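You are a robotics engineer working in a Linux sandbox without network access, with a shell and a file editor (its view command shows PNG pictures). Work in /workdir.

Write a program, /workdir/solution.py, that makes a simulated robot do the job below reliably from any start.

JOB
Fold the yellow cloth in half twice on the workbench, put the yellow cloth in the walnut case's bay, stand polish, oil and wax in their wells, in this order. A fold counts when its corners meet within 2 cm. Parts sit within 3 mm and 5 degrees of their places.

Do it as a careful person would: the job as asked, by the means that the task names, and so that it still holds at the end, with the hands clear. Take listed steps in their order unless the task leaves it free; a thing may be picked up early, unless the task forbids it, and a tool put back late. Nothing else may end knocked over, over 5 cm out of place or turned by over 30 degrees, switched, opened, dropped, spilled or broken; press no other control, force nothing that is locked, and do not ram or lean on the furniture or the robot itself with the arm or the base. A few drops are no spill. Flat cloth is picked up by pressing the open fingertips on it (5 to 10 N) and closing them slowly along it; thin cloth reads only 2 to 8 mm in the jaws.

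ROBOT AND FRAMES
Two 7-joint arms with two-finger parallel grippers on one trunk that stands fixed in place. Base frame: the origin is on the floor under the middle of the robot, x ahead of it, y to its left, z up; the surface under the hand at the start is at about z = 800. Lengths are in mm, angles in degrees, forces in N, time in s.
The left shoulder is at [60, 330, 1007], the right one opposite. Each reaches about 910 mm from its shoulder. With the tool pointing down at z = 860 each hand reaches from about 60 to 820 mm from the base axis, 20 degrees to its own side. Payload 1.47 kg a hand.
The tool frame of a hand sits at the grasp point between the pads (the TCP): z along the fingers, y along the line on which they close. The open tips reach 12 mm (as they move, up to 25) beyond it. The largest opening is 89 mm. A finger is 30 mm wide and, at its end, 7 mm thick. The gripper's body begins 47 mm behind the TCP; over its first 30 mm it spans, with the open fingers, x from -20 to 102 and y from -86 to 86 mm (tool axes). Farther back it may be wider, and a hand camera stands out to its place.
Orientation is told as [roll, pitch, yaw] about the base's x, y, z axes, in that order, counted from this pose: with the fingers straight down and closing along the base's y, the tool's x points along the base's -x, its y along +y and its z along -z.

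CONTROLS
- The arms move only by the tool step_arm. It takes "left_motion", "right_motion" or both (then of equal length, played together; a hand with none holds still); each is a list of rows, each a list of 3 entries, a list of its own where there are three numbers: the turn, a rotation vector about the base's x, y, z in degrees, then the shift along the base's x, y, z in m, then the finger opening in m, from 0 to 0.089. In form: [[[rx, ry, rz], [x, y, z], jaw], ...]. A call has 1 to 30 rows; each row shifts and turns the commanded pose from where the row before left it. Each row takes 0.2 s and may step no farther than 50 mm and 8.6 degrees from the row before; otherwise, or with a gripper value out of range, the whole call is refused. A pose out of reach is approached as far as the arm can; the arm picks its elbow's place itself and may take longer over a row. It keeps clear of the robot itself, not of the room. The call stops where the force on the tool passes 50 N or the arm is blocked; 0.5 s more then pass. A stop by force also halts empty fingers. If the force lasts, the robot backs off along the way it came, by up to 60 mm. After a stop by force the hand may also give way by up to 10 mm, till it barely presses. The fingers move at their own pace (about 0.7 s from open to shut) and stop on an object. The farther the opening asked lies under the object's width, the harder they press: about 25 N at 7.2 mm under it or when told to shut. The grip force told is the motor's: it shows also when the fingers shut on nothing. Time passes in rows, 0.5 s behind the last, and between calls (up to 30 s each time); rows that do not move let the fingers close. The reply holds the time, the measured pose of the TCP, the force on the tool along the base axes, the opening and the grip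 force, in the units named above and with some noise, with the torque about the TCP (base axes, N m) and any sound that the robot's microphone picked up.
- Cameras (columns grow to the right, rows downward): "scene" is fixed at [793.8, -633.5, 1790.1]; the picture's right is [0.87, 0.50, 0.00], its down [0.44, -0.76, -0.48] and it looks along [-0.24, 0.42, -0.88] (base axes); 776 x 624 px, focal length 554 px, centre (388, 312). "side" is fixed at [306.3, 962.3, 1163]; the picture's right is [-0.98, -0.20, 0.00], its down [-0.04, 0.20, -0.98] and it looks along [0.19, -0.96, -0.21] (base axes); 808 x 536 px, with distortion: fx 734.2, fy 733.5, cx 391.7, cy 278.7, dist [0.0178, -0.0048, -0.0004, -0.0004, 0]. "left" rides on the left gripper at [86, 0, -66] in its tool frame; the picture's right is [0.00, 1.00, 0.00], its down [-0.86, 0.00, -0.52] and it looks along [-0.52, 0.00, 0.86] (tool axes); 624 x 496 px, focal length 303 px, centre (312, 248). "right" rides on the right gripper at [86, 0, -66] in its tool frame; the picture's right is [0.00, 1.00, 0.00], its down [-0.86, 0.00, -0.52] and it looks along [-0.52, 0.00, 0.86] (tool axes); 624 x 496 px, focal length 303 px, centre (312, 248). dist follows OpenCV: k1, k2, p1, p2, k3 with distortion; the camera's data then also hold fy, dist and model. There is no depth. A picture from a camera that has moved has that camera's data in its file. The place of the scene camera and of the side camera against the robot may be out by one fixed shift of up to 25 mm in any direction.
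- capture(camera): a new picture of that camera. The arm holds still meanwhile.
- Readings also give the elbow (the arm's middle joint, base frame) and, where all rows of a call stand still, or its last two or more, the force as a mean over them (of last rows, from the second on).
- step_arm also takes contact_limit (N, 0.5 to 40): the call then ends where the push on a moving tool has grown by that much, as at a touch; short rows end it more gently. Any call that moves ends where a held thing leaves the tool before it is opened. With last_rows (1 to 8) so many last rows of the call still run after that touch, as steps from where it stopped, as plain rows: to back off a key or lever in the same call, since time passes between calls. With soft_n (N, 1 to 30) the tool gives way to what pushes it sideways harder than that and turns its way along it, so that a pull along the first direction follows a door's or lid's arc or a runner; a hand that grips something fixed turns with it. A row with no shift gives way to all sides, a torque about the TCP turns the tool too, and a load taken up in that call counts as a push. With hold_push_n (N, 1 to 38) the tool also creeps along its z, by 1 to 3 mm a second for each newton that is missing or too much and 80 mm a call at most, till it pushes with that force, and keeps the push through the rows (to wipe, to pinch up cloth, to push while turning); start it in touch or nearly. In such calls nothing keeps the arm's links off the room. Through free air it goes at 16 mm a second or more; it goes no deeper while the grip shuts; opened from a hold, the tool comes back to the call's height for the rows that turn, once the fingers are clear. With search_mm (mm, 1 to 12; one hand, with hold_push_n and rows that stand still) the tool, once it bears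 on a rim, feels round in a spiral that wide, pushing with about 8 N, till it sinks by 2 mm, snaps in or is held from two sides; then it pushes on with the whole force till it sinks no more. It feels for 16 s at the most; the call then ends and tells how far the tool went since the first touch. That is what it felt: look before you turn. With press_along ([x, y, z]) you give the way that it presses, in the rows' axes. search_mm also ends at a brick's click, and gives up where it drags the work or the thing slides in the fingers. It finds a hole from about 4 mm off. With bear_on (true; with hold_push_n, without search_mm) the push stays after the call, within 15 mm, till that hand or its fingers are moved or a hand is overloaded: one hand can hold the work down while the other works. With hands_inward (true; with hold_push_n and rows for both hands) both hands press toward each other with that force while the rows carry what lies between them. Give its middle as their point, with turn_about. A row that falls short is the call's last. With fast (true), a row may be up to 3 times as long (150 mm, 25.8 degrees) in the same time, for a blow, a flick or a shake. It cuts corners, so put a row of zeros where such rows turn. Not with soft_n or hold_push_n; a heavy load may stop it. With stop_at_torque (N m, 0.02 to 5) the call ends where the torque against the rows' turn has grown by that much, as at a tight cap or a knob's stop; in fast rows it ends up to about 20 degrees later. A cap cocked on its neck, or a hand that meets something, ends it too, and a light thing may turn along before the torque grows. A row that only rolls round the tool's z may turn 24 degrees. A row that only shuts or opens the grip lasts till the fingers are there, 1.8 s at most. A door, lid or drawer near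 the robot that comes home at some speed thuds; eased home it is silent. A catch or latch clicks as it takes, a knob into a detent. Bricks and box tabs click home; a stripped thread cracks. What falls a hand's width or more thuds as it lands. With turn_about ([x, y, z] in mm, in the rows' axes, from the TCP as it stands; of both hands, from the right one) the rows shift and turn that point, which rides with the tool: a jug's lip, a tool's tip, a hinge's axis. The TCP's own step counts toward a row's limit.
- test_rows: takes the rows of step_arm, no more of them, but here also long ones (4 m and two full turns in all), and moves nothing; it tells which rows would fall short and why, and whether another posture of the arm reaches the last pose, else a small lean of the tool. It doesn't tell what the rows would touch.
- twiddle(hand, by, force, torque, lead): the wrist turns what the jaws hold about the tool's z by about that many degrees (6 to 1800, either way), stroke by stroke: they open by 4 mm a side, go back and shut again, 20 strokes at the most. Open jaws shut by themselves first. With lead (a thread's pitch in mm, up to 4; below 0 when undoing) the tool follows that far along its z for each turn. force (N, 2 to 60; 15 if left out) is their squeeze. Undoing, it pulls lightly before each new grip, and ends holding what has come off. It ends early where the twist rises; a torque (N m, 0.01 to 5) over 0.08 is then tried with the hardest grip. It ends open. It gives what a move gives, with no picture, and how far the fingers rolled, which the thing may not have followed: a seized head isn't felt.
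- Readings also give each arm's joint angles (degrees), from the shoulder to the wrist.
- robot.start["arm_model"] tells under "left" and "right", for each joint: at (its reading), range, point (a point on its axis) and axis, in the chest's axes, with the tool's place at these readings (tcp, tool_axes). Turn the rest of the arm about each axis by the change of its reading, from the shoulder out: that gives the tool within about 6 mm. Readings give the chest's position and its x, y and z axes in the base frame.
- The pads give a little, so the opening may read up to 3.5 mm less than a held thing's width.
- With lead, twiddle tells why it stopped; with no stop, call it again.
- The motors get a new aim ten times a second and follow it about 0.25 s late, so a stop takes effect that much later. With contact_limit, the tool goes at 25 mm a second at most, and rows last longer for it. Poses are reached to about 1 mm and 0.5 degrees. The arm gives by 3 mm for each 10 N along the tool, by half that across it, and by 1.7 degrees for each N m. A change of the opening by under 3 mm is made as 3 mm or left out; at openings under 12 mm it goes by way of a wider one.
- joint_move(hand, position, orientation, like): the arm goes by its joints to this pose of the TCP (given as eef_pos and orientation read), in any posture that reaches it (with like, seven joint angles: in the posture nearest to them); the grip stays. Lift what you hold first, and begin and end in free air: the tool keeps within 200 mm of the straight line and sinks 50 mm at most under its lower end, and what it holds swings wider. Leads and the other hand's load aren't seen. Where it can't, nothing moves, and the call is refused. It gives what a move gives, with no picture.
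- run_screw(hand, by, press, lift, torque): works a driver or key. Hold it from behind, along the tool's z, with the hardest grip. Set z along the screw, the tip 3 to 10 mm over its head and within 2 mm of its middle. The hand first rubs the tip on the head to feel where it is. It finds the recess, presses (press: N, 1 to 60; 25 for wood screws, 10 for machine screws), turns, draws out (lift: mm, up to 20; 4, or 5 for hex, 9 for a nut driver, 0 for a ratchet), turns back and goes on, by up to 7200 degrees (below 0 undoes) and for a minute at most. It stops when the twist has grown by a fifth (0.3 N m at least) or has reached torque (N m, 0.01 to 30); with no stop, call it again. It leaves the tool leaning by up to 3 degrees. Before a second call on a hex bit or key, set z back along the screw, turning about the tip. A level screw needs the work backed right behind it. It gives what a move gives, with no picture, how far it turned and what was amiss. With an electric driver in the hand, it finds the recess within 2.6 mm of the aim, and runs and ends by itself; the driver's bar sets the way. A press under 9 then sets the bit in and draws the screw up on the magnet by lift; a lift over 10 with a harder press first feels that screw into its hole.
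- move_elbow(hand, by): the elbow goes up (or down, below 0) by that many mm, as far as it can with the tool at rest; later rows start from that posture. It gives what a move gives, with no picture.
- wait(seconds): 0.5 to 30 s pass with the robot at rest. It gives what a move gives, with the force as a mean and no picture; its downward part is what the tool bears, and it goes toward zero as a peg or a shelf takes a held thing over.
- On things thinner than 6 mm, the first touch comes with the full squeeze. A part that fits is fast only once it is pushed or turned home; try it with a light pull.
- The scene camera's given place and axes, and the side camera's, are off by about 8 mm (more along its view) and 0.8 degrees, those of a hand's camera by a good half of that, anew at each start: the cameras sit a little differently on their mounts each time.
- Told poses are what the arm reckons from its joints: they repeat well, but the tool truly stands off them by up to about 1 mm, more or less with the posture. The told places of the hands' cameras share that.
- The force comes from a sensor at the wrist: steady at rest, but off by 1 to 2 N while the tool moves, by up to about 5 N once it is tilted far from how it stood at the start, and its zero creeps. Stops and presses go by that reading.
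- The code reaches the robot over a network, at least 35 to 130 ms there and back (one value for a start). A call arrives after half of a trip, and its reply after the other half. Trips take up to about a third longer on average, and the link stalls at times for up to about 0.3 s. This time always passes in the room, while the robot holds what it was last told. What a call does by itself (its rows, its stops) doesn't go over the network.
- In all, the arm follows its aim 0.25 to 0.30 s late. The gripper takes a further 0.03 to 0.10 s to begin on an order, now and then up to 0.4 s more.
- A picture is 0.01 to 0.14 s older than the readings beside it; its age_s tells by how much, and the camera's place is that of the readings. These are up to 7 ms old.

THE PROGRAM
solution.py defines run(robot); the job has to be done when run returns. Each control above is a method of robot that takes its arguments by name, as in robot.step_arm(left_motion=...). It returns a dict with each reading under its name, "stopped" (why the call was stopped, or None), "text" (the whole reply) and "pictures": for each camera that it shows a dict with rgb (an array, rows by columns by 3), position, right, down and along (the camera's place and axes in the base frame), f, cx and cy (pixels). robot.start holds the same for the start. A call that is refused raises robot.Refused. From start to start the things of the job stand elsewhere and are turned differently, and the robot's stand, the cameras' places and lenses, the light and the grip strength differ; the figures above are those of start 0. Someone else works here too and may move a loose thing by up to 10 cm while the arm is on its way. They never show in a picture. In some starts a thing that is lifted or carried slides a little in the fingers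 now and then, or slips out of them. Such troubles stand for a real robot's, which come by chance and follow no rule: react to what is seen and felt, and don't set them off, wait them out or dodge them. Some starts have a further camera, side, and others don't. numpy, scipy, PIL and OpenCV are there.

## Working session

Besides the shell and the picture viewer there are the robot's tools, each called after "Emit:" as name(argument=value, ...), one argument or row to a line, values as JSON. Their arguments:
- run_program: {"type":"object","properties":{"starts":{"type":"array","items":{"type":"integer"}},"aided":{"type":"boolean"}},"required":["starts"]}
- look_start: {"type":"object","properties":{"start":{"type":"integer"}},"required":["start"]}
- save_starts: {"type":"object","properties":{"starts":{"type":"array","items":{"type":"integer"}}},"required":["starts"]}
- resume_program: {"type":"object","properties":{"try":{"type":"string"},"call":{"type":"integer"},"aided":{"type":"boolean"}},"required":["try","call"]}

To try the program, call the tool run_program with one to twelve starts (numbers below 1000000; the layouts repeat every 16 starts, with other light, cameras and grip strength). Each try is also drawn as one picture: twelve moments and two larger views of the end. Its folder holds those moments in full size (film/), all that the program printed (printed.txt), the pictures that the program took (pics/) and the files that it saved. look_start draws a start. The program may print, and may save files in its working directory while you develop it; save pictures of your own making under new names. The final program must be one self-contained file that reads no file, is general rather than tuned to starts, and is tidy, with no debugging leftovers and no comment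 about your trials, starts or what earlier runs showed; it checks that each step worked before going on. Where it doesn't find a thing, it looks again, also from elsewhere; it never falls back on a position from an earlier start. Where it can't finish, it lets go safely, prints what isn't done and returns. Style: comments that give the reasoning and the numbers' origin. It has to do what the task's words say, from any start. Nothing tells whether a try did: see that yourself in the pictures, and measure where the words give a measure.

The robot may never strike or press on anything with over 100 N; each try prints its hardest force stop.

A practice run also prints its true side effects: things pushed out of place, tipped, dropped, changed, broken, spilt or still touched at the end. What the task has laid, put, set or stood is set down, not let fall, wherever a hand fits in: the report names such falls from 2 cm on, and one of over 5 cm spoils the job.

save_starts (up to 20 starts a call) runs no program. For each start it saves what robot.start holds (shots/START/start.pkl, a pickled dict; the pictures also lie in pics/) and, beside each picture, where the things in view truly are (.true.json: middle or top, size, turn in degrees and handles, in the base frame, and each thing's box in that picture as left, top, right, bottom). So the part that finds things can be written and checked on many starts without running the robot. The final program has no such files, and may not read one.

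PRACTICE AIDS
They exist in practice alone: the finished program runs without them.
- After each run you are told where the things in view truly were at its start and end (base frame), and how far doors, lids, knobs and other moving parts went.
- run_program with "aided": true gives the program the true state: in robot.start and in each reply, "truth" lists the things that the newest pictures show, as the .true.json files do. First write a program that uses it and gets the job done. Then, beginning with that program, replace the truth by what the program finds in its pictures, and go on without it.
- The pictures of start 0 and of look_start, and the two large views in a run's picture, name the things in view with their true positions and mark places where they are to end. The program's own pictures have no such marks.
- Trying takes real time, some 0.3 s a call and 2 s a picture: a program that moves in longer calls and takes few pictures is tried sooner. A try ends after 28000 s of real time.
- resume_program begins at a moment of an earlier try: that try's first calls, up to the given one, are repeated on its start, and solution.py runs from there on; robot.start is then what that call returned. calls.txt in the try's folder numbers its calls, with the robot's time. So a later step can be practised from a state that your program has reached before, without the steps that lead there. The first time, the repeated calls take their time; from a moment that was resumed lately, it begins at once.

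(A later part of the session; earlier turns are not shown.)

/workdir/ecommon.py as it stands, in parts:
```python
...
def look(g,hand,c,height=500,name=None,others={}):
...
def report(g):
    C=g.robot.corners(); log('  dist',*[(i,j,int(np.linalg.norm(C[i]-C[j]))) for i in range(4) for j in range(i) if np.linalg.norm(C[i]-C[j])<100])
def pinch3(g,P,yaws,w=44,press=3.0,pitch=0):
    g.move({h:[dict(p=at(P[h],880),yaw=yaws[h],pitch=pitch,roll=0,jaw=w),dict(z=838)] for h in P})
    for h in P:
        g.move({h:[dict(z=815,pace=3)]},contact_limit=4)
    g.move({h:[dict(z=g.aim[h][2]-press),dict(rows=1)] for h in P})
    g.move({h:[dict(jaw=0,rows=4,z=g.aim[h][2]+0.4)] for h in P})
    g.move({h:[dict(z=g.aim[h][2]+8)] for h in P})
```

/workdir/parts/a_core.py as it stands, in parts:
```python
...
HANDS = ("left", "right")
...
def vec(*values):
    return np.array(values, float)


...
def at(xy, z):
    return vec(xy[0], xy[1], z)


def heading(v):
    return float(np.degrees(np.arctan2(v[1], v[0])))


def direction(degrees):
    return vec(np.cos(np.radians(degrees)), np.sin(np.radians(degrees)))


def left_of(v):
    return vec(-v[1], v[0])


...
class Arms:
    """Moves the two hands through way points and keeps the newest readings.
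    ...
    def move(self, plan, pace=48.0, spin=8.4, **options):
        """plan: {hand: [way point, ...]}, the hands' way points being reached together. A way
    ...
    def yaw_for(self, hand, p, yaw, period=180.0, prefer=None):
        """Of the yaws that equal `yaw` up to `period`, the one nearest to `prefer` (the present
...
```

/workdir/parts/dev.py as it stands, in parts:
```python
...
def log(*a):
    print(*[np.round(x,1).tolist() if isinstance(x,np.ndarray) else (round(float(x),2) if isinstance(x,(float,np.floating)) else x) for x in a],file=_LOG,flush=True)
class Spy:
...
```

View /workdir/v/a.png

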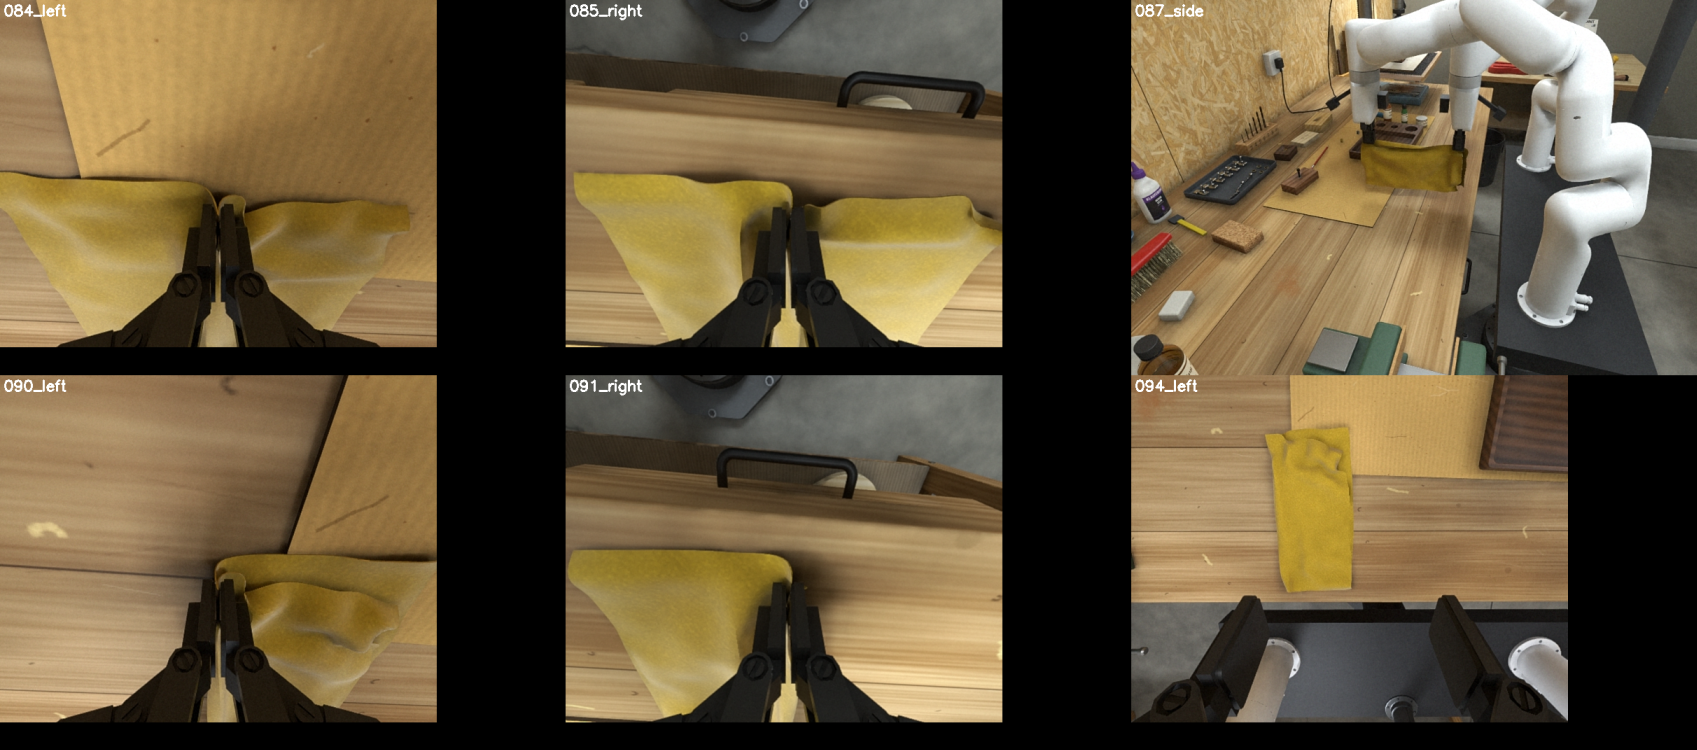

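```bash
cd /workdir; ls; ls runs parts; cat parts/a_core.py
```

```text
e1.py
e2.py
e3.py
e4.py
e5.py
e6.py
e7.py
ecommon.py
geo.py
lib.py
log.txt
mont.py
parts
pics
runs
shots
show.sh
solution.py
start0
t1.py
v
parts:
a_core.py
dev.py

runs:
002_start0
003_start0
003_start10
003_start3
003_start5
003_start7
003_start9
004_start0
004_start1
004_start14
004_start2
004_start4
004_start5
004_start8
004_start9
005_start14
006_start14
007_start14
008_start14
import cv2
import numpy as np
from scipy.optimize import least_squares
from scipy.spatial.transform import Rotation

HANDS = ("left", "right")
SHOULDER = {"left": np.array([60.0, 330.0, 1007.0]), "right": np.array([60.0, -330.0, 1007.0])}
DOWN = np.diag([-1.0, 1.0, -1.0])   # tool axes at roll = pitch = yaw = 0
UP = np.array([0.0, 0.0, 1.0])
OPEN = 89.0
TIP = 25.0          # the nearly shut fingertips lie this far beyond the TCP
BENCH = 800.0


def vec(*values):
    return np.array(values, float)


def unit(v):
    return v / max(np.linalg.norm(v), 1e-9)


def at(xy, z):
    return vec(xy[0], xy[1], z)


def heading(v):
    return float(np.degrees(np.arctan2(v[1], v[0])))


def direction(degrees):
    return vec(np.cos(np.radians(degrees)), np.sin(np.radians(degrees)))


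def left_of(v):
    return vec(-v[1], v[0])


def wrap(degrees, period=360.0):
    return (degrees + period / 2) % period - period / 2


def euler(roll, pitch, yaw):
    return Rotation.from_euler("xyz", [roll, pitch, yaw], degrees=True).as_matrix() @ DOWN


def turn(rotvec):
    return Rotation.from_rotvec(rotvec, degrees=True).as_matrix()


def turn_between(a, b):
    return Rotation.from_matrix(b @ a.T).as_rotvec(degrees=True)


def stretch(hand, p, axes):
    """Distance from the shoulder to the wrist. By the arm model the wrist lies 247 mm behind
    the TCP and 76 mm beside the tool's axis, and at most 649 mm from the shoulder."""
    back = p - 247 * axes[:, 2] - SHOULDER[hand]
    along = back @ axes[:, 2]
    return np.hypot(along, np.linalg.norm(back - along * axes[:, 2]) - 76)


def leaned(hand, p, axes):
    """The tool's axes, leaned away from the shoulder just enough to keep p in easy reach."""
    out = unit((p - SHOULDER[hand])[:2])
    hinge = vec(out[1], -out[0], 0)
    low, high = 0.0, 70.0
    if stretch(hand, p, axes) <= 630:
        return axes
    for _ in range(10):
        middle = (low + high) / 2
        if stretch(hand, p, turn(hinge * middle) @ axes) > 630:
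            low = middle
        else:
            high = middle
    return turn(hinge * high) @ axes


def azimuth(hand, p):
    return heading(np.asarray(p)[:2] - SHOULDER[hand][:2])


class Arms:
    """Moves the two hands through way points and keeps the newest readings.

    A hand's aim is the array x, y, z, roll, pitch, yaw, jaw. The yaw is not wrapped: the last
    joint's stop lies where the yaw equals the hand's azimuth from its shoulder, so yaws are kept
    between that and a full turn more, and a move never winds through the stop."""
    FIELDS = {"roll": 3, "pitch": 4, "yaw": 5, "jaw": 6}

    def __init__(self, robot):
        self.robot, self.now = robot, robot.start
        self.aim, self.sent = {}, {}
        for hand in HANDS:
            p, (roll, pitch, yaw) = self.position(hand), self.now[hand + "_orientation"]
            joint = self.now[hand + "_joint angles"][6] * (1 if hand == "left" else -1)
            guess = azimuth(hand, p) + 180 + joint
            jaw = 0.0 if self.width(hand) < 12 else min(OPEN, self.width(hand))
            self.aim[hand] = vec(*p, roll, pitch, guess + wrap(yaw - guess), jaw)
            self.sent[hand] = (p, self.axes(hand))

    def position(self, hand):
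        return vec(*self.now[hand + "_eef_pos"])

    def axes(self, hand):
        return euler(*self.now[hand + "_orientation"])

    def force(self, hand):
        return vec(*self.now[hand + "_force"])

    def width(self, hand):
        return self.now[hand + "_gripper_width"]

    def way(self, hand, points):
        aims = [self.aim[hand].copy()]
        for point in points:
            aim = aims[-1].copy()
            if "p" in point:
                aim[:3] = point["p"]
            if "z" in point:
                aim[2] = point["z"]
            for name, index in self.FIELDS.items():
                aim[index] = point.get(name, aim[index])
            aims.append(aim)
        return aims

    @staticmethod
    def pose(hand, aim):
        return aim[:3].copy(), leaned(hand, aim[:3], euler(*aim[3:6]))

    def leg(self, hand, start, a, b, count):
        """Poses and openings of `count` even rows from aim a to aim b; the hand is at `start`."""
        first = self.pose(hand, a)
        shift, twist = start[0] - first[0], turn_between(first[1], start[1])
        steps = []
        for t in np.arange(1, count + 1) / count:
            aim = a + (b - a) * t
            p, axes = self.pose(hand, aim)
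            steps.append((p + shift * (1 - t), turn(twist * (1 - t)) @ axes, aim[6]))
        return steps

    @staticmethod
    def rows(start, steps):
        rows, (p, axes) = [], start
        for q, new, jaw in steps:
            rows.append([turn_between(axes, new).tolist(), ((q - p) / 1000).tolist(),
                         float(np.clip(jaw, 0, OPEN)) / 1000])
            p, axes = q, new
        return rows

    def move(self, plan, pace=48.0, spin=8.4, **options):
        """plan: {hand: [way point, ...]}, the hands' way points being reached together. A way
        point names what changes (p, z, roll, pitch, yaw, jaw) and may set its own pace (mm a row)
        or least number of rows. Returns why the move stopped, or None."""
        legs = max(len(points) for points in plan.values())
        plan = {hand: list(points) + [{}] * (legs - len(points)) for hand, points in plan.items()}
        aims = {hand: self.way(hand, points) for hand, points in plan.items()}
        steps = {hand: [] for hand in plan}
        for k in range(legs):
            count = max(points[k].get("rows", 1) for points in plan.values())
            longest = min(points[k].get("pace", pace) for points in plan.values())
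            starts = {hand: steps[hand][-1][:2] if k else self.sent[hand] for hand in plan}
            while True:
                new = {hand: self.leg(hand, starts[hand], aims[hand][k], aims[hand][k + 1], count)
                       for hand in plan}
                excess = max(max(np.linalg.norm(row[0]) / spin, 1000 * np.linalg.norm(row[1]) / longest)
                             for hand in plan for row in self.rows(starts[hand], new[hand]))
                if excess <= 1.0001:
                    break
                count = max(count + 1, int(count * excess))
            for hand in plan:
                steps[hand] += new[hand]
        rows = {hand: self.rows(self.sent[hand], steps[hand]) for hand in plan}
        total = len(next(iter(rows.values())))
        stopped = None
        for first in range(0, total, 30):
            self.now = self.robot.step_arm(
                **{hand + "_motion": rows[hand][first:first + 30] for hand in plan}, **options)
            stopped = self.now["stopped"]
            if stopped:
                break
        for hand in plan:
            self.aim[hand], self.sent[hand] = aims[hand][-1], steps[hand][-1][:2]
            # After a stop, or short of a pose, the robot counts on from where the tool is. Under
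            # load the tool stands off its order by up to 0.3 mm for each newton.
            slack = 2.0 + 0.5 * np.linalg.norm(self.force(hand))
            astray = np.linalg.norm(self.position(hand) - self.sent[hand][0]) > slack
            askew = np.linalg.norm(turn_between(self.axes(hand), self.sent[hand][1])) > slack * 0.6
            if stopped or astray or askew:
                self.sent[hand] = (self.position(hand), self.axes(hand))
                self.aim[hand][:3] = self.position(hand)
        return stopped

    def yaw_for(self, hand, p, yaw, period=180.0, prefer=None):
        """Of the yaws that equal `yaw` up to `period`, the one nearest to `prefer` (the present
        one if not given) among those at least 20 degrees off the last joint's stop."""
        middle = azimuth(hand, p) + 180
        prefer = self.aim[hand][5] if prefer is None else prefer
        options = middle + wrap(yaw - middle, period) + period * np.arange(-2, 3)
        return float(min(options, key=lambda y: (max(abs(y - middle), 160), abs(y - prefer))))


class View:
    """A picture with its camera; maps between pixels and points of the base frame."""

    def __init__(self, picture, correction=None):
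        self.rgb = np.ascontiguousarray(picture["rgb"])
        self.origin = np.array(picture["position"], float)
        self.axes = np.array([picture[k] for k in ("right", "down", "along")], float).T
        self.matrix = np.array([[picture["f"], 0, picture["cx"]],
                                [0, picture.get("fy", picture["f"]), picture["cy"]], [0, 0, 1]], float)
        self.dist = np.array(picture.get("dist", np.zeros(5)), float)
        if correction is not None:
            self.origin = self.origin + self.axes @ correction[:3]
            self.axes = self.axes @ turn(correction[3:6])

    def pixels(self, points):
        local = (np.asarray(points, float) - self.origin) @ self.axes
        depth = np.maximum(local[..., 2], 1e-3)
        x, y = local[..., 0] / depth, local[..., 1] / depth
        k1, k2, p1, p2, k3 = self.dist
        r2 = np.minimum(x * x + y * y, 4.0)
        gain = 1 + r2 * (k1 + r2 * (k2 + r2 * k3))
        x, y = (x * gain + 2 * p1 * x * y + p2 * (r2 + 2 * x * x),
                y * gain + p1 * (r2 + 2 * y * y) + 2 * p2 * x * y)
        return np.stack([x, y], -1) * np.diag(self.matrix)[:2] + self.matrix[:2, 2]

    def rays(self, pixels):
        flat = cv2.undistortPoints(np.asarray(pixels, float).reshape(-1, 1, 2), self.matrix, self.dist)
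        return np.c_[flat[:, 0], np.ones(len(flat))] @ self.axes.T

    def on_plane(self, pixels, z):
        rays = self.rays(pixels)
        return self.origin[:2] + rays[:, :2] * ((z - self.origin[2]) / rays[:, 2])[:, None]


class Grid:
    """A map of a level rectangle, seen from above with x up and y to the left."""

    def __init__(self, centre, half, step=1.0):
        half = np.broadcast_to(half, 2)
        self.top, self.step = np.asarray(centre, float)[:2] + half, step
        self.shape = tuple((2 * half / step).astype(int) + 1)

    def places(self, cells):
        """Base x, y of (column, row) cells."""
        return self.top - np.asarray(cells, float)[..., ::-1] * self.step

    def cells(self, places):
        return ((self.top - np.asarray(places, float)[..., :2]) / self.step)[..., ::-1]

    def all_places(self):
        return self.places(np.stack(np.meshgrid(np.arange(self.shape[1]), np.arange(self.shape[0])), -1))

    def draw(self, view, z, image=None):
        """The view's picture, or an image of its size, as it falls on the plane at height z."""
        places = self.all_places()
        pixels = view.pixels(np.dstack([places, np.full(self.shape, z)])).astype(np.float32)
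        return cv2.remap(view.rgb if image is None else image, pixels[..., 0], pixels[..., 1], cv2.INTER_LINEAR)
```

```bash
cd /workdir; cat parts/dev.py; cat ecommon.py; cat e7.py; cat geo.py; cat mont.py; cat show.sh
```

```text
import time as _time
_LOG=open('log.txt','w')
def log(*a):
    print(*[np.round(x,1).tolist() if isinstance(x,np.ndarray) else (round(float(x),2) if isinstance(x,(float,np.floating)) else x) for x in a],file=_LOG,flush=True)
class Spy:
    def __init__(s,r):
        s.r=r; s.start=r.start; s.Refused=r.Refused; s.T={}; s.n=0; s.note(r.start)
    def note(s,r):
        for x in r.get('truth',[]) or []: s.T[x['name']]=x
    def corners(s): return np.array(s.T['yellow cloth']['own_corners'])
    def __getattr__(s,name):
        f=getattr(s.r,name)
        def call(**kw):
            t=_time.time(); l=f(**kw); s.n+=1; s.note(l)
            if name=='capture':
                c=[x for x in l.get('truth',[]) or [] if x['name']=='yellow cloth']
                log('#%d cap'%s.n,kw['camera'],*([np.array(c[0]['own_corners']).astype(int).tolist(),c[0]['lies_open'],c[0]['top_z']] if c else []))
            elif 'time' in l:
                hs=[h for h in HANDS if h+'_motion' in kw or kw.get('hand')==h] or HANDS
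                extra=[x[:150] for x in l['text'].split('\n') if not x.startswith(('left','right','time','chest','stopped'))]
                log('#%d t=%.1f(%.0fs)'%(s.n,l['time'],_time.time()-t),*['%s%s %s F%s w%.1f g%.0f|'%(h[0],l[h+'_eef_pos'],[int(round(v)) for v in l[h+'_orientation']],l[h+'_force'],l[h+'_gripper_width'],l[h+'_grasp_force']) for h in hs],(l['stopped'] or '')[:90],*extra)
            return l
        return call
def yellowness(rgb):
    L=np.log(cv2.GaussianBlur(rgb.astype(np.float32),(0,0),0.8)+4)
    f=3*L[...,1]-L[...,2]-2*L[...,0]
    return np.where(rgb[...,1]>35,f,0).astype(np.float32)
def cam_pose(target,height,yaw,pitch):
    # TCP pose such that the camera is straight above target
    return at(target,BENCH+height)-euler(0,pitch,yaw)@vec(86,0,-66)
def look(g,hand,c,height=500,name=None,others={}):
    yaw=g.yaw_for(hand,c,0,90,)
    g.move({hand:[dict(p=cam_pose(c,height,yaw,17),yaw=yaw,pitch=17,roll=0,jaw=OPEN)],**others})
    v=View(g.robot.capture(camera=hand)['pictures'][hand])
    G=Grid(c,320); f=G.draw(v,803,yellowness(v.rgb))
    m=cv2.morphologyEx((f>0.33).astype(np.uint8),cv2.MORPH_CLOSE,np.ones((7,7)))
    cs=cv2.findContours(m,cv2.RETR_EXTERNAL,cv2.CHAIN_APPROX_NONE)[0]
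    k=max(cs,key=cv2.contourArea)
    if name:
        im=G.draw(v,803)[:,:,::-1].copy()
        for i,q in enumerate(g.robot.corners()): cv2.putText(im,str(i),tuple(G.cells(q).astype(int)+[3,-3]),0,0.6,(255,0,0),2); cv2.circle(im,tuple(G.cells(q).astype(int)),2,(255,0,0),-1)
        cv2.imwrite(name+'.png',im)
    return G.places(k[:,0])
def inward(o,v):
    n=o[np.linalg.norm(o-v,axis=1)<45]; return unit(n.mean(0)-v)
def pinch(g,spots,w=40,inset=18):
    P={h:v+d*inset for h,(v,d) in spots.items()}
    g.move({h:[dict(p=at(P[h],900),yaw=g.yaw_for(h,P[h],heading(spots[h][1])+90,prefer=azimuth(h,P[h])+180),pitch=0,jaw=w),dict(z=842)] for h in spots})
    for h in spots:
        g.move({h:[dict(z=815,pace=5)]},contact_limit=4)
    g.move({h:[dict(z=max(g.aim[h][2]-2.5,822)),dict(jaw=0,rows=6),dict(rows=1)] for h in spots})
def pinch2(g,spots,w=50,inset=22,press=3.0):
    P={h:v+d*inset for h,(v,d) in spots.items()}
    g.move({h:[dict(p=at(P[h],880),yaw=g.yaw_for(h,P[h],heading(spots[h][1])+90,prefer=azimuth(h,P[h])+180),pitch=0,roll=0,jaw=w),dict(z=838)] for h in spots})
    for h in spots:
        g.move({h:[dict(z=815,pace=3)]},contact_limit=4)
    g.move({h:[dict(z=g.aim[h][2]-press),dict(rows=1)] for h in spots})
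    g.move({h:[dict(jaw=14,rows=3)] for h in spots})
    g.move({h:[dict(jaw=0)] for h in spots})
    g.move({h:[dict(z=g.aim[h][2]+8)] for h in spots})
def side(g,hand,target,yaw,dist=170,pitch=-25):
    R=euler(0,pitch,yaw); along=R@vec(-0.52,0,0.86)
    return dict(p=target-along*dist-R@vec(86,0,-66),yaw=yaw,pitch=pitch,roll=0,jaw=OPEN)
def arc(a,b,z0,z1,top,n=6):
    out=[]
    for t in np.arange(1,n+1)/n:
        s=(1-np.cos(np.pi*t))/2*0.5+t*0.5
        out.append(dict(p=at(a+(b-a)*s,z0+(z1-z0)*t+top*np.sin(np.pi*t)),pace=32))
    return out
def report(g):
    C=g.robot.corners(); log('  dist',*[(i,j,int(np.linalg.norm(C[i]-C[j]))) for i in range(4) for j in range(i) if np.linalg.norm(C[i]-C[j])<100])
def pinch3(g,P,yaws,w=44,press=3.0,pitch=0):
    g.move({h:[dict(p=at(P[h],880),yaw=yaws[h],pitch=pitch,roll=0,jaw=w),dict(z=838)] for h in P})
    for h in P:
        g.move({h:[dict(z=815,pace=3)]},contact_limit=4)
    g.move({h:[dict(z=g.aim[h][2]-press),dict(rows=1)] for h in P})
    g.move({h:[dict(jaw=0,rows=4,z=g.aim[h][2]+0.4)] for h in P})
    g.move({h:[dict(z=g.aim[h][2]+8)] for h in P})
def run(robot):
    robot=Spy(robot); g=Arms(robot)
    x0=250; c=vec(x0+215,140)
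    robot.capture(camera='left'); C=robot.corners()[:,:2]; m=C.mean(0)
    C[3]+=vec(-4,10)
    a,b=(C[0]+C[1])/2,(C[2]+C[3])/2; e=unit(a-b)
    P={'left':a-e*17,'right':b+e*17}
    pinch3(g,P,{'left':g.yaw_for('left',a,heading(e)+180,360),'right':g.yaw_for('right',b,heading(e),360)})
    robot.capture(camera='left');robot.capture(camera='right')
    d=left_of(e)
    g.move({h:[dict(p=at(P[h]-d*0,995)),dict(p=at(P[h]-d*80,995)),dict(rows=3)] for h in P})
    robot.capture(camera='side')
    g.move({h:[dict(p=at(P[h]-d*50,960),pace=15),dict(p=at(P[h]+d*70,850),pace=25),dict(p=at(P[h]+d*110,834),pace=20)] for h in P})
    robot.capture(camera='left');robot.capture(camera='right')
    g.move({h:[dict(jaw=40),dict(z=900)] for h in HANDS})
    look(g,'left',c,400,'L3',{'right':[dict(p=vec(330,-300,1050))]}); report(g)
import numpy as np, cv2, json, pickle, glob
def load_pic(path):
    d=json.load(open(path[:-4]+'.json')); d={k:(np.array(v) if isinstance(v,list) else v) for k,v in d.items()}
    d['rgb']=cv2.imread(path)[:,:,::-1].copy(); return d
def project(p,P):
    P=np.asarray(P,float)-p['position']
    z=P@p['along']; x=P@p['right']/z; y=P@p['down']/z
    if 'dist' in p:
        k1,k2,p1,p2,k3=p['dist']; r2=x*x+y*y; g=1+k1*r2+k2*r2**2+k3*r2**3
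        x,y=x*g+2*p1*x*y+p2*(r2+2*x*x), y*g+p1*(r2+2*y*y)+2*p2*x*y
    u=np.stack([p['cx']+p['f']*x,p['cy']+p.get('fy',p['f'])*y],-1)
    u[z<=0]=-1e4
    return u
def ortho(p,x0,x1,y0,y1,z=800,res=1.0):
    # picture up = +x, left = +y
    xs=np.arange(x1,x0,-res); ys=np.arange(y1,y0,-res)
    X,Y=np.meshgrid(xs,ys,indexing='ij')
    u=project(p,np.stack([X,Y,np.full_like(X,z)],-1)).astype(np.float32)
    return cv2.remap(p['rgb'][:,:,::-1].copy(),u[...,0],u[...,1],cv2.INTER_CUBIC)
def truth(s):
    T={}
    for f in glob.glob(f'shots/{s}/pics/*.true.json'):
        for t in json.load(open(f))['things']: T[t['name']]=t
    return T
def start(s): return pickle.load(open(f'shots/{s}/start.pkl','rb'))
import sys,cv2,numpy as np
def mont(ims,cols,out,scale=1.0,labels=None):
    h=max(i.shape[0] for i in ims); w=max(i.shape[1] for i in ims)
    rows=(len(ims)+cols-1)//cols
    M=np.zeros((rows*h,cols*w,3),np.uint8)
    for k,i in enumerate(ims):
        if i.ndim==2: i=cv2.cvtColor(i,cv2.COLOR_GRAY2BGR)
        i=i.copy()
        if labels: cv2.putText(i,str(labels[k]),(5,22),0,0.7,(255,255,255),2)
        M[k//cols*h:k//cols*h+i.shape[0],k%cols*w:k%cols*w+i.shape[1]]=i
    if scale!=1: M=cv2.resize(M,None,fx=scale,fy=scale,interpolation=cv2.INTER_AREA if scale<1 else cv2.INTER_CUBIC)
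    cv2.imwrite(out,M)
if __name__=='__main__':
    out=sys.argv[1]; cols=int(sys.argv[2]); sc=float(sys.argv[3]); fs=sys.argv[4:]
    mont([cv2.imread(f) for f in fs],cols,out,sc,[f.split('/')[-1][:-4] for f in fs])
#!/bin/bash
# show.sh try : compact log
sed 's/stopped in row//; s/the force on the tool.*/touch/' runs/$1/log.txt | cut -c1-${2:-190}
```

```bash
cd /workdir; ls runs/004_start0 runs/008_start14 runs/008_start14/pics; cat e3.py; python3 mont.py v/a.png 4 0.6 runs/004_start{0,1,2,4}/L{0,1,2,3}.png
```

```text
runs/004_start0:
L0.png
L1.png
L2.png
L3.png
calls.txt
film
film.png
log.txt
pics
printed.txt
solution.py

runs/008_start14:
L3.png
calls.txt
film
film.png
log.txt
pics
printed.txt
solution.py

runs/008_start14/pics:
075_left.json
075_left.png
084_left.json
084_left.png
085_right.json
085_right.png
087_side.json
087_side.png
090_left.json
090_left.png
091_right.json
091_right.png
094_left.json
094_left.png
def yellowness(rgb):
    L=np.log(cv2.GaussianBlur(rgb.astype(np.float32),(0,0),0.8)+4)
    f=3*L[...,1]-L[...,2]-2*L[...,0]
    return np.where(rgb[...,1]>35,f,0).astype(np.float32)
def cam_pose(target,height,yaw,pitch):
    # TCP pose such that the camera is straight above target
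    return at(target,BENCH+height)-euler(0,pitch,yaw)@vec(86,0,-66)
def look(g,hand,c,height=500,name=None,others={}):
    yaw=g.yaw_for(hand,c,0,90,)
    g.move({hand:[dict(p=cam_pose(c,height,yaw,17),yaw=yaw,pitch=17,roll=0,jaw=OPEN)],**others})
    v=View(g.robot.capture(camera=hand)['pictures'][hand])
    G=Grid(c,320); f=G.draw(v,803,yellowness(v.rgb))
    m=cv2.morphologyEx((f>0.33).astype(np.uint8),cv2.MORPH_CLOSE,np.ones((7,7)))
    cs=cv2.findContours(m,cv2.RETR_EXTERNAL,cv2.CHAIN_APPROX_NONE)[0]
    k=max(cs,key=cv2.contourArea)
    if name:
        im=G.draw(v,803)[:,:,::-1].copy()
        for i,q in enumerate(g.robot.corners()): cv2.putText(im,str(i),tuple(G.cells(q).astype(int)+[3,-3]),0,0.6,(255,0,0),2); cv2.circle(im,tuple(G.cells(q).astype(int)),2,(255,0,0),-1)
        cv2.imwrite(name+'.png',im)
    return G.places(k[:,0])
def inward(o,v):
    n=o[np.linalg.norm(o-v,axis=1)<45]; return unit(n.mean(0)-v)
def pinch(g,spots,w=40,inset=18):
    P={h:v+d*inset for h,(v,d) in spots.items()}
    g.move({h:[dict(p=at(P[h],900),yaw=g.yaw_for(h,P[h],heading(spots[h][1])+90,prefer=azimuth(h,P[h])+180),pitch=0,jaw=w),dict(z=842)] for h in spots})
    for h in spots:
        g.move({h:[dict(z=815,pace=5)]},contact_limit=4)
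    g.move({h:[dict(z=max(g.aim[h][2]-2.5,822)),dict(jaw=0,rows=6),dict(rows=1)] for h in spots})
def run(robot):
    robot=Spy(robot); g=Arms(robot); T=robot.T
    x0=T['workbench']['top'][0]-260; y0=T['walnut case']['centre'][1]+142
    c=vec(x0+215,max(y0+230,50))
    o=look(g,'left',T['yellow cloth']['centre'][:2],330,'L0',{'right':[dict(p=vec(330,-300,1050),yaw=150)]})
    v=o[np.argmax(o[:,1])]
    u=unit(vec(0.35,1))
    for it in range(2):
        pinch(g,{'left':(v,inward(o,v))})
        a=c-u*240; b=c+u*200
        yaw=g.yaw_for('left',b,heading(u)+90)
        g.move({'left':[dict(z=1000),dict(p=at(a,1260),yaw=yaw),dict(rows=2),dict(p=at(a+u*40,1190),pace=30),dict(p=at(b-u*40,860),pace=35),dict(p=at(b,832),pace=25),dict(jaw=40,rows=2),dict(z=900)]})
        o=look(g,'left',c,500,'L%d'%(it+1))
        v=o[np.argmax(np.linalg.norm(o-b,axis=1))]
    Cc=v; Aa=o[np.argmax(o@u)]; ax=unit(Aa-Cc)
    lat=np.abs((o-Aa)@left_of(ax)); lat[np.linalg.norm(o-Aa,axis=1)<260]=0
    Q=o[np.argmax(lat)]
    pinch(g,{'left':(Aa,inward(o,Aa)),'right':(Q,inward(o,Q))})
    L=np.linalg.norm(g.aim['left'][:2]-g.aim['right'][:2])
    dy=90-heading(g.aim['left'][:2]-g.aim['right'][:2])
    log('L',L,'dy',dy)
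    pl={}
    for h,s in (('left',1),('right',-1)):
        y=c[1]+s*L/2
        pl[h]=[dict(z=1000),dict(p=vec(x0+20,y,1160),yaw=g.aim[h][5]+dy),dict(rows=2),dict(p=vec(x0+60,y,1080),pace=30),dict(p=vec(x0+340,y,860),pace=35),dict(p=vec(x0+390,y,834),pace=25),dict(jaw=40,rows=2),dict(z=900)]
    g.move(pl)
    look(g,'left',c,500,'L3',{'right':[dict(p=vec(330,-300,1050))]})
```

View /workdir/v/a.png

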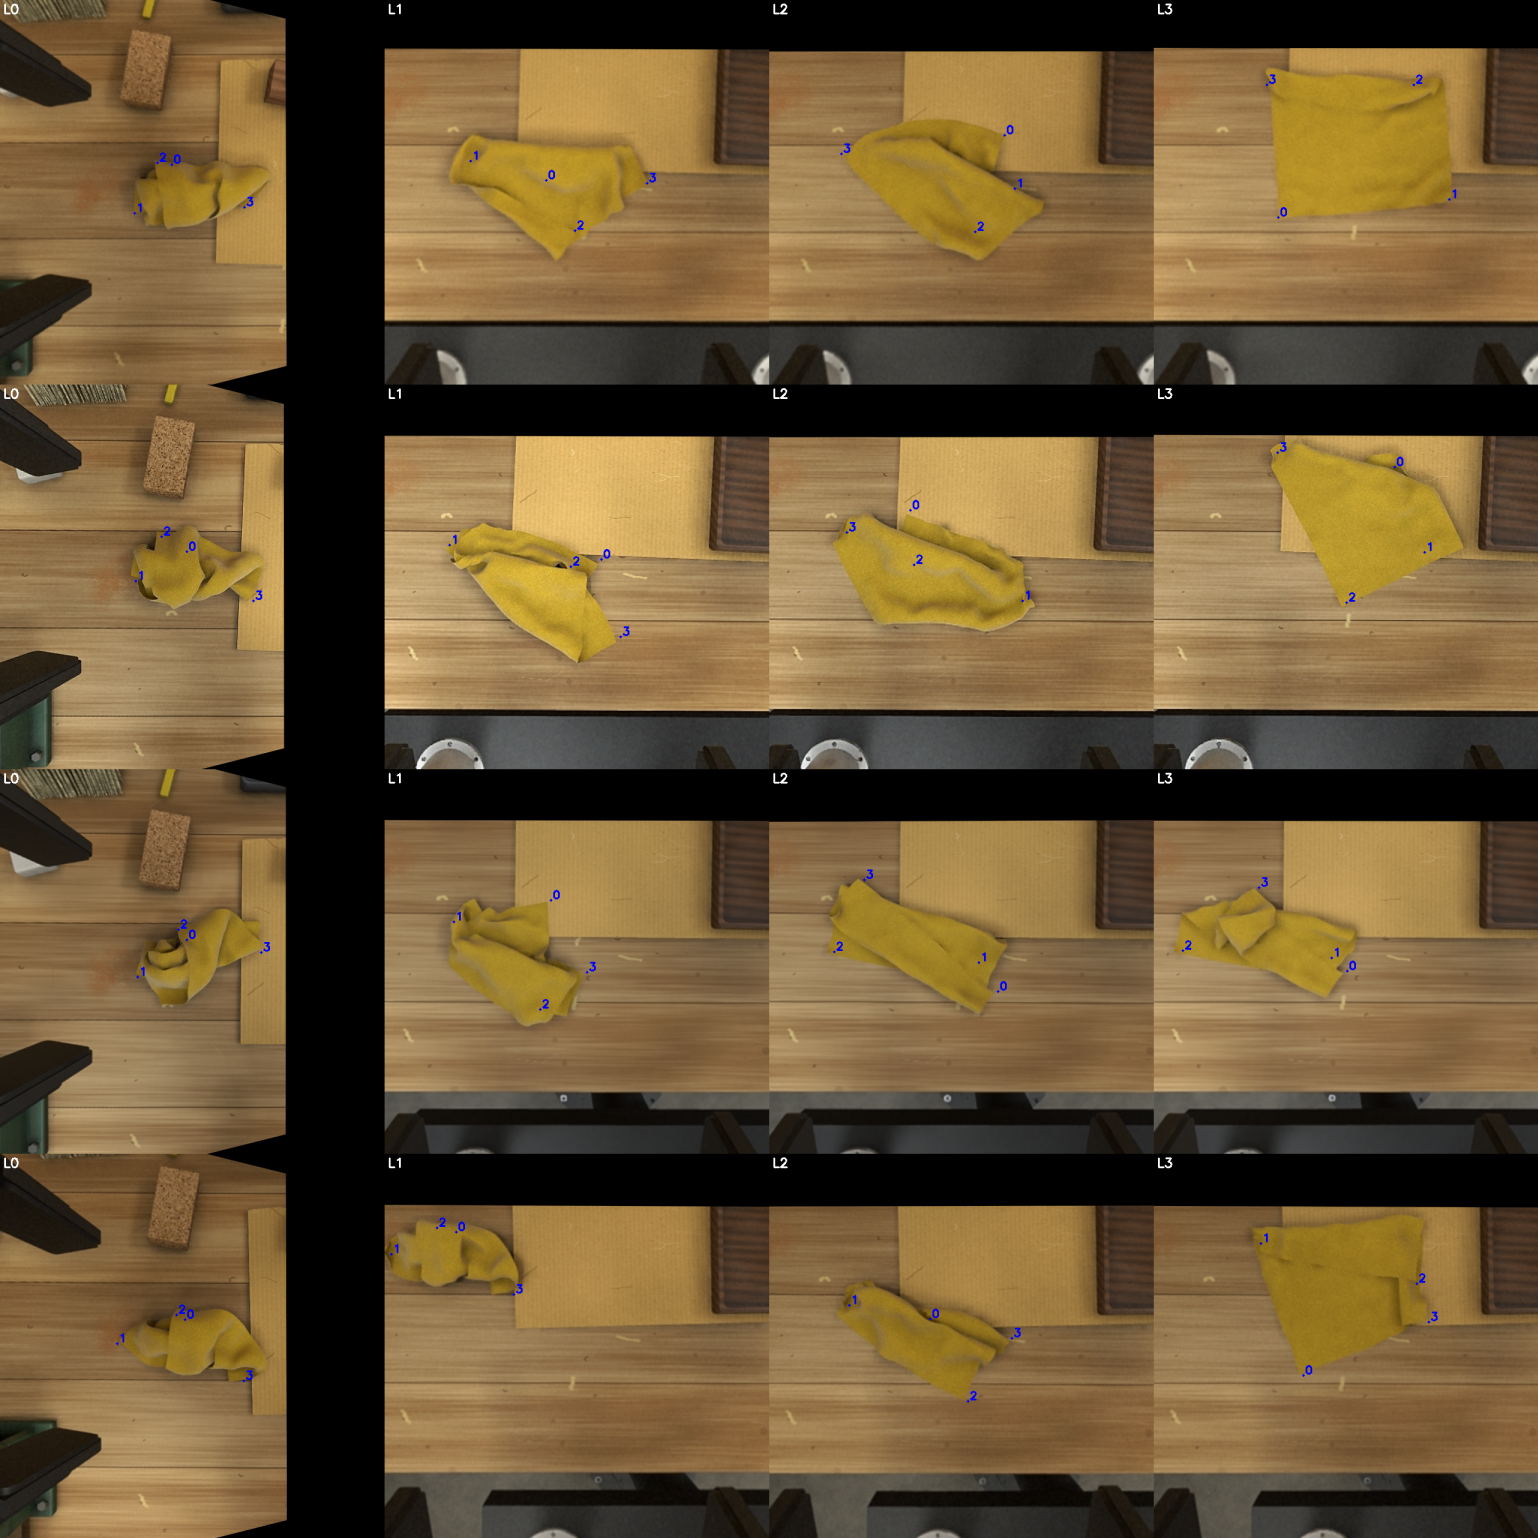

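View /workdir/start0/pics/000_scene.png

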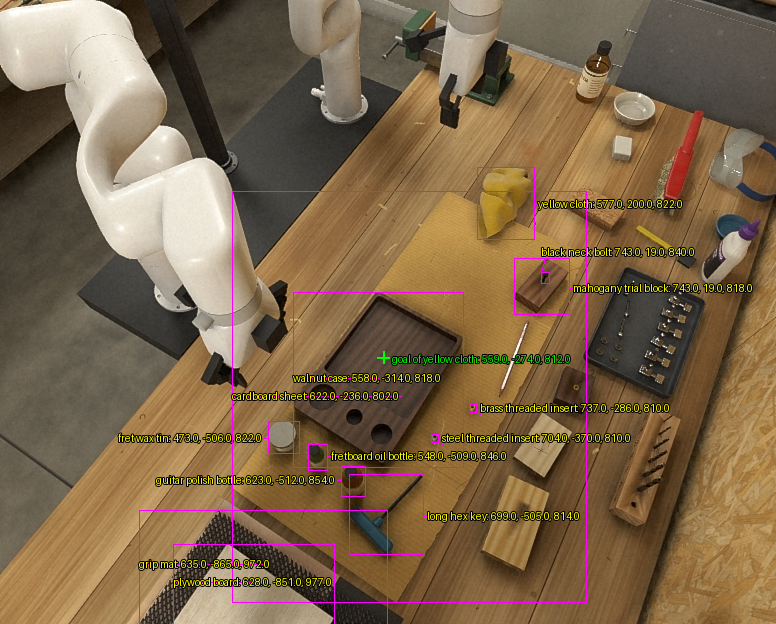

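```bash
cd /workdir; tail -8 runs/008_start14/calls.txt | cut -c1-150; ./show.sh 008_start14 | tail -22; cat > e8.py <<'EOF'
def rect(o):
    (cx,cy),(a,b),ang=cv2.minAreaRect(o.astype(np.float32)); e=direction(ang)
    if a<b: a,b,e=b,a,left_of(e)
    return vec(cx,cy),e,a,b
def run(robot):
    robot=Spy(robot); g=Arms(robot)
    x0=250; c=vec(x0+215,140)
    o=look(g,'left',c,400,'L0'); report(g)
    m,d,a,b=rect(o); d=d*np.sign(d[0]); e=left_of(d); log('rect',m,d,a,b)
    P={'left':m+e*(b/2-17),'right':m-e*(b/2-17)}
    Y={'left':g.yaw_for('left',m,heading(e)+180,360),'right':g.yaw_for('right',m,heading(e),360)}
    g.move({h:[dict(p=at(P[h]+e*s*60,900),yaw=Y[h],pitch=0,roll=0,jaw=44)] for h,s in (('left',1),('right',-1))})
    r=robot.test_rows(left_motion=[[[0,0,0],[*(-e*0.005),0],0.044]]*18,right_motion=[[[0,0,0],[*(e*0.005),0],0.044]]*18); log(r['text'])
    pinch3(g,P,Y)
    robot.capture(camera='left');robot.capture(camera='right')
    g.move({h:[dict(p=at(P[h]-d*0,995)),dict(p=at(P[h]-d*80,995)),dict(rows=3)] for h in P})
    robot.capture(camera='side')
    g.move({h:[dict(p=at(P[h]-d*40,965),pace=15),dict(p=at(P[h]+d*70,855),pace=25),dict(p=at(P[h]+d*110,838),pace=20)] for h in P})
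    robot.capture(camera='left');robot.capture(camera='right')
    g.move({h:[dict(jaw=40),dict(z=900)] for h in HANDS})
    look(g,'left',c,300,'L3',{'right':[dict(p=vec(330,-300,1050))]}); report(g)
EOF
cat parts/a_core.py parts/dev.py ecommon.py e8.py > solution.py
```

```text
62 151.1 s step_arm
63 151.3 s capture
64 154.8 s step_arm
65 154.9 s capture
66 155.0 s capture
67 156.7 s step_arm
68 160.4 s step_arm
69 160.5 s capture
#1 cap left [[562, 309, 804], [575, 21, 805], [293, -2, 801], [293, 274, 818]] 0.96 818.0
#2 t=134.9(6s) l[550.4, 163.0, 838.5] [0, 0, -175] F[-0.2, 0.0, 0.0] w43.5 g0| r[308.4, 142.1, 838.6] [0, 0, 5] F[-0.2, 0.2, 0.0] w43.2 g0| 
#3 t=136.7(6s) l[551.7, 162.8, 828.9] [0, 0, -175] F[0.0, 0.0, 1.1] w43.5 g0|  6 (left hand): touch
#4 t=138.7(11s) r[308.6, 141.8, 824.5] [0, 0, 5] F[0.1, 0.2, 0.8] w43.2 g0|  7 (right hand): touch
#5 t=139.7(5s) l[552.2, 162.9, 828.8] [0, 0, -175] F[-0.9, 0.6, 5.1] w43.5 g0| r[309.0, 142.2, 824.1] [0, 0, 5] F[-0.2, -0.9, 4.6] w43.2 g1| 
#6 t=146.9(51s) l[552.3, 162.6, 829.8] [0, 0, -175] F[-0.6, -0.3, 6.3] w2.4 g5| r[309.8, 142.4, 825.1] [0, 0, 5] F[1.2, -0.9, 6.2] w2.4 g9| 
#7 t=148.5(9s) l[550.8, 162.8, 833.9] [0, 0, -175] F[-0.4, -0.3, 0.1] w2.4 g4| r[308.7, 142.5, 829.4] [0, 0, 5] F[0.7, 0.2, 0.0] w1.9 g9| 
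#8 cap left [[569, 290, 802], [569, 54, 805], [285, 30, 801], [291, 254, 818]] 0.8 822.0
#9 cap right [[569, 290, 802], [569, 54, 805], [285, 30, 801], [291, 254, 818]] 0.8 822.0
#10 t=151.1(10s) l[557.8, 84.2, 995.0] [0, 0, -175] F[-0.7, -0.2, 0.1] w2.4 g5| r[314.3, 63.9, 994.4] [0, 0, 5] F[0.1, 0.4, -0.1] w1.9 g9| 
#11 cap side [[580, 89, 842], [555, 73, 854], [287, 72, 856], [301, 90, 856]] 0.13 984.0
#12 t=154.8(14s) l[542.1, 273.9, 834.7] [0, 0, -175] F[-0.6, 0.1, 1.7] w2.4 g5| r[298.3, 253.1, 833.3] [0, 0, 5] F[0.8, 0.5, 0.0] w1.9 g9| 
#13 cap left [[579, 156, 809], [542, 162, 807], [280, 135, 801], [286, 145, 803]] 0.46 823.0
#14 cap right [[579, 156, 809], [542, 162, 807], [280, 135, 801], [286, 145, 803]] 0.46 823.0
#15 t=156.7(8s) l[541.6, 273.8, 899.8] [0, 0, -175] F[-0.4, 0.0, 0.0] w40.3 g0| r[297.7, 252.6, 898.6] [0, 0, 5] F[0.5, 0.3, -0.6] w40.0 g0| 
#16 t=160.4(6s) l[401.3, 141.4, 1110.5] [0, 17, 180] F[-0.6, -0.2, 0.5] w88.8 g0| r[329.8, -298.6, 1049.7] [0, 0, 5] F[0.2, 0.4, 0.0] w40.0 g0| 
#17 cap left [[575, 143, 811], [540, 151, 808], [282, 137, 801], [287, 146, 803]] 0.48 822.0
  dist (1, 0, 36) (3, 2, 10)
```

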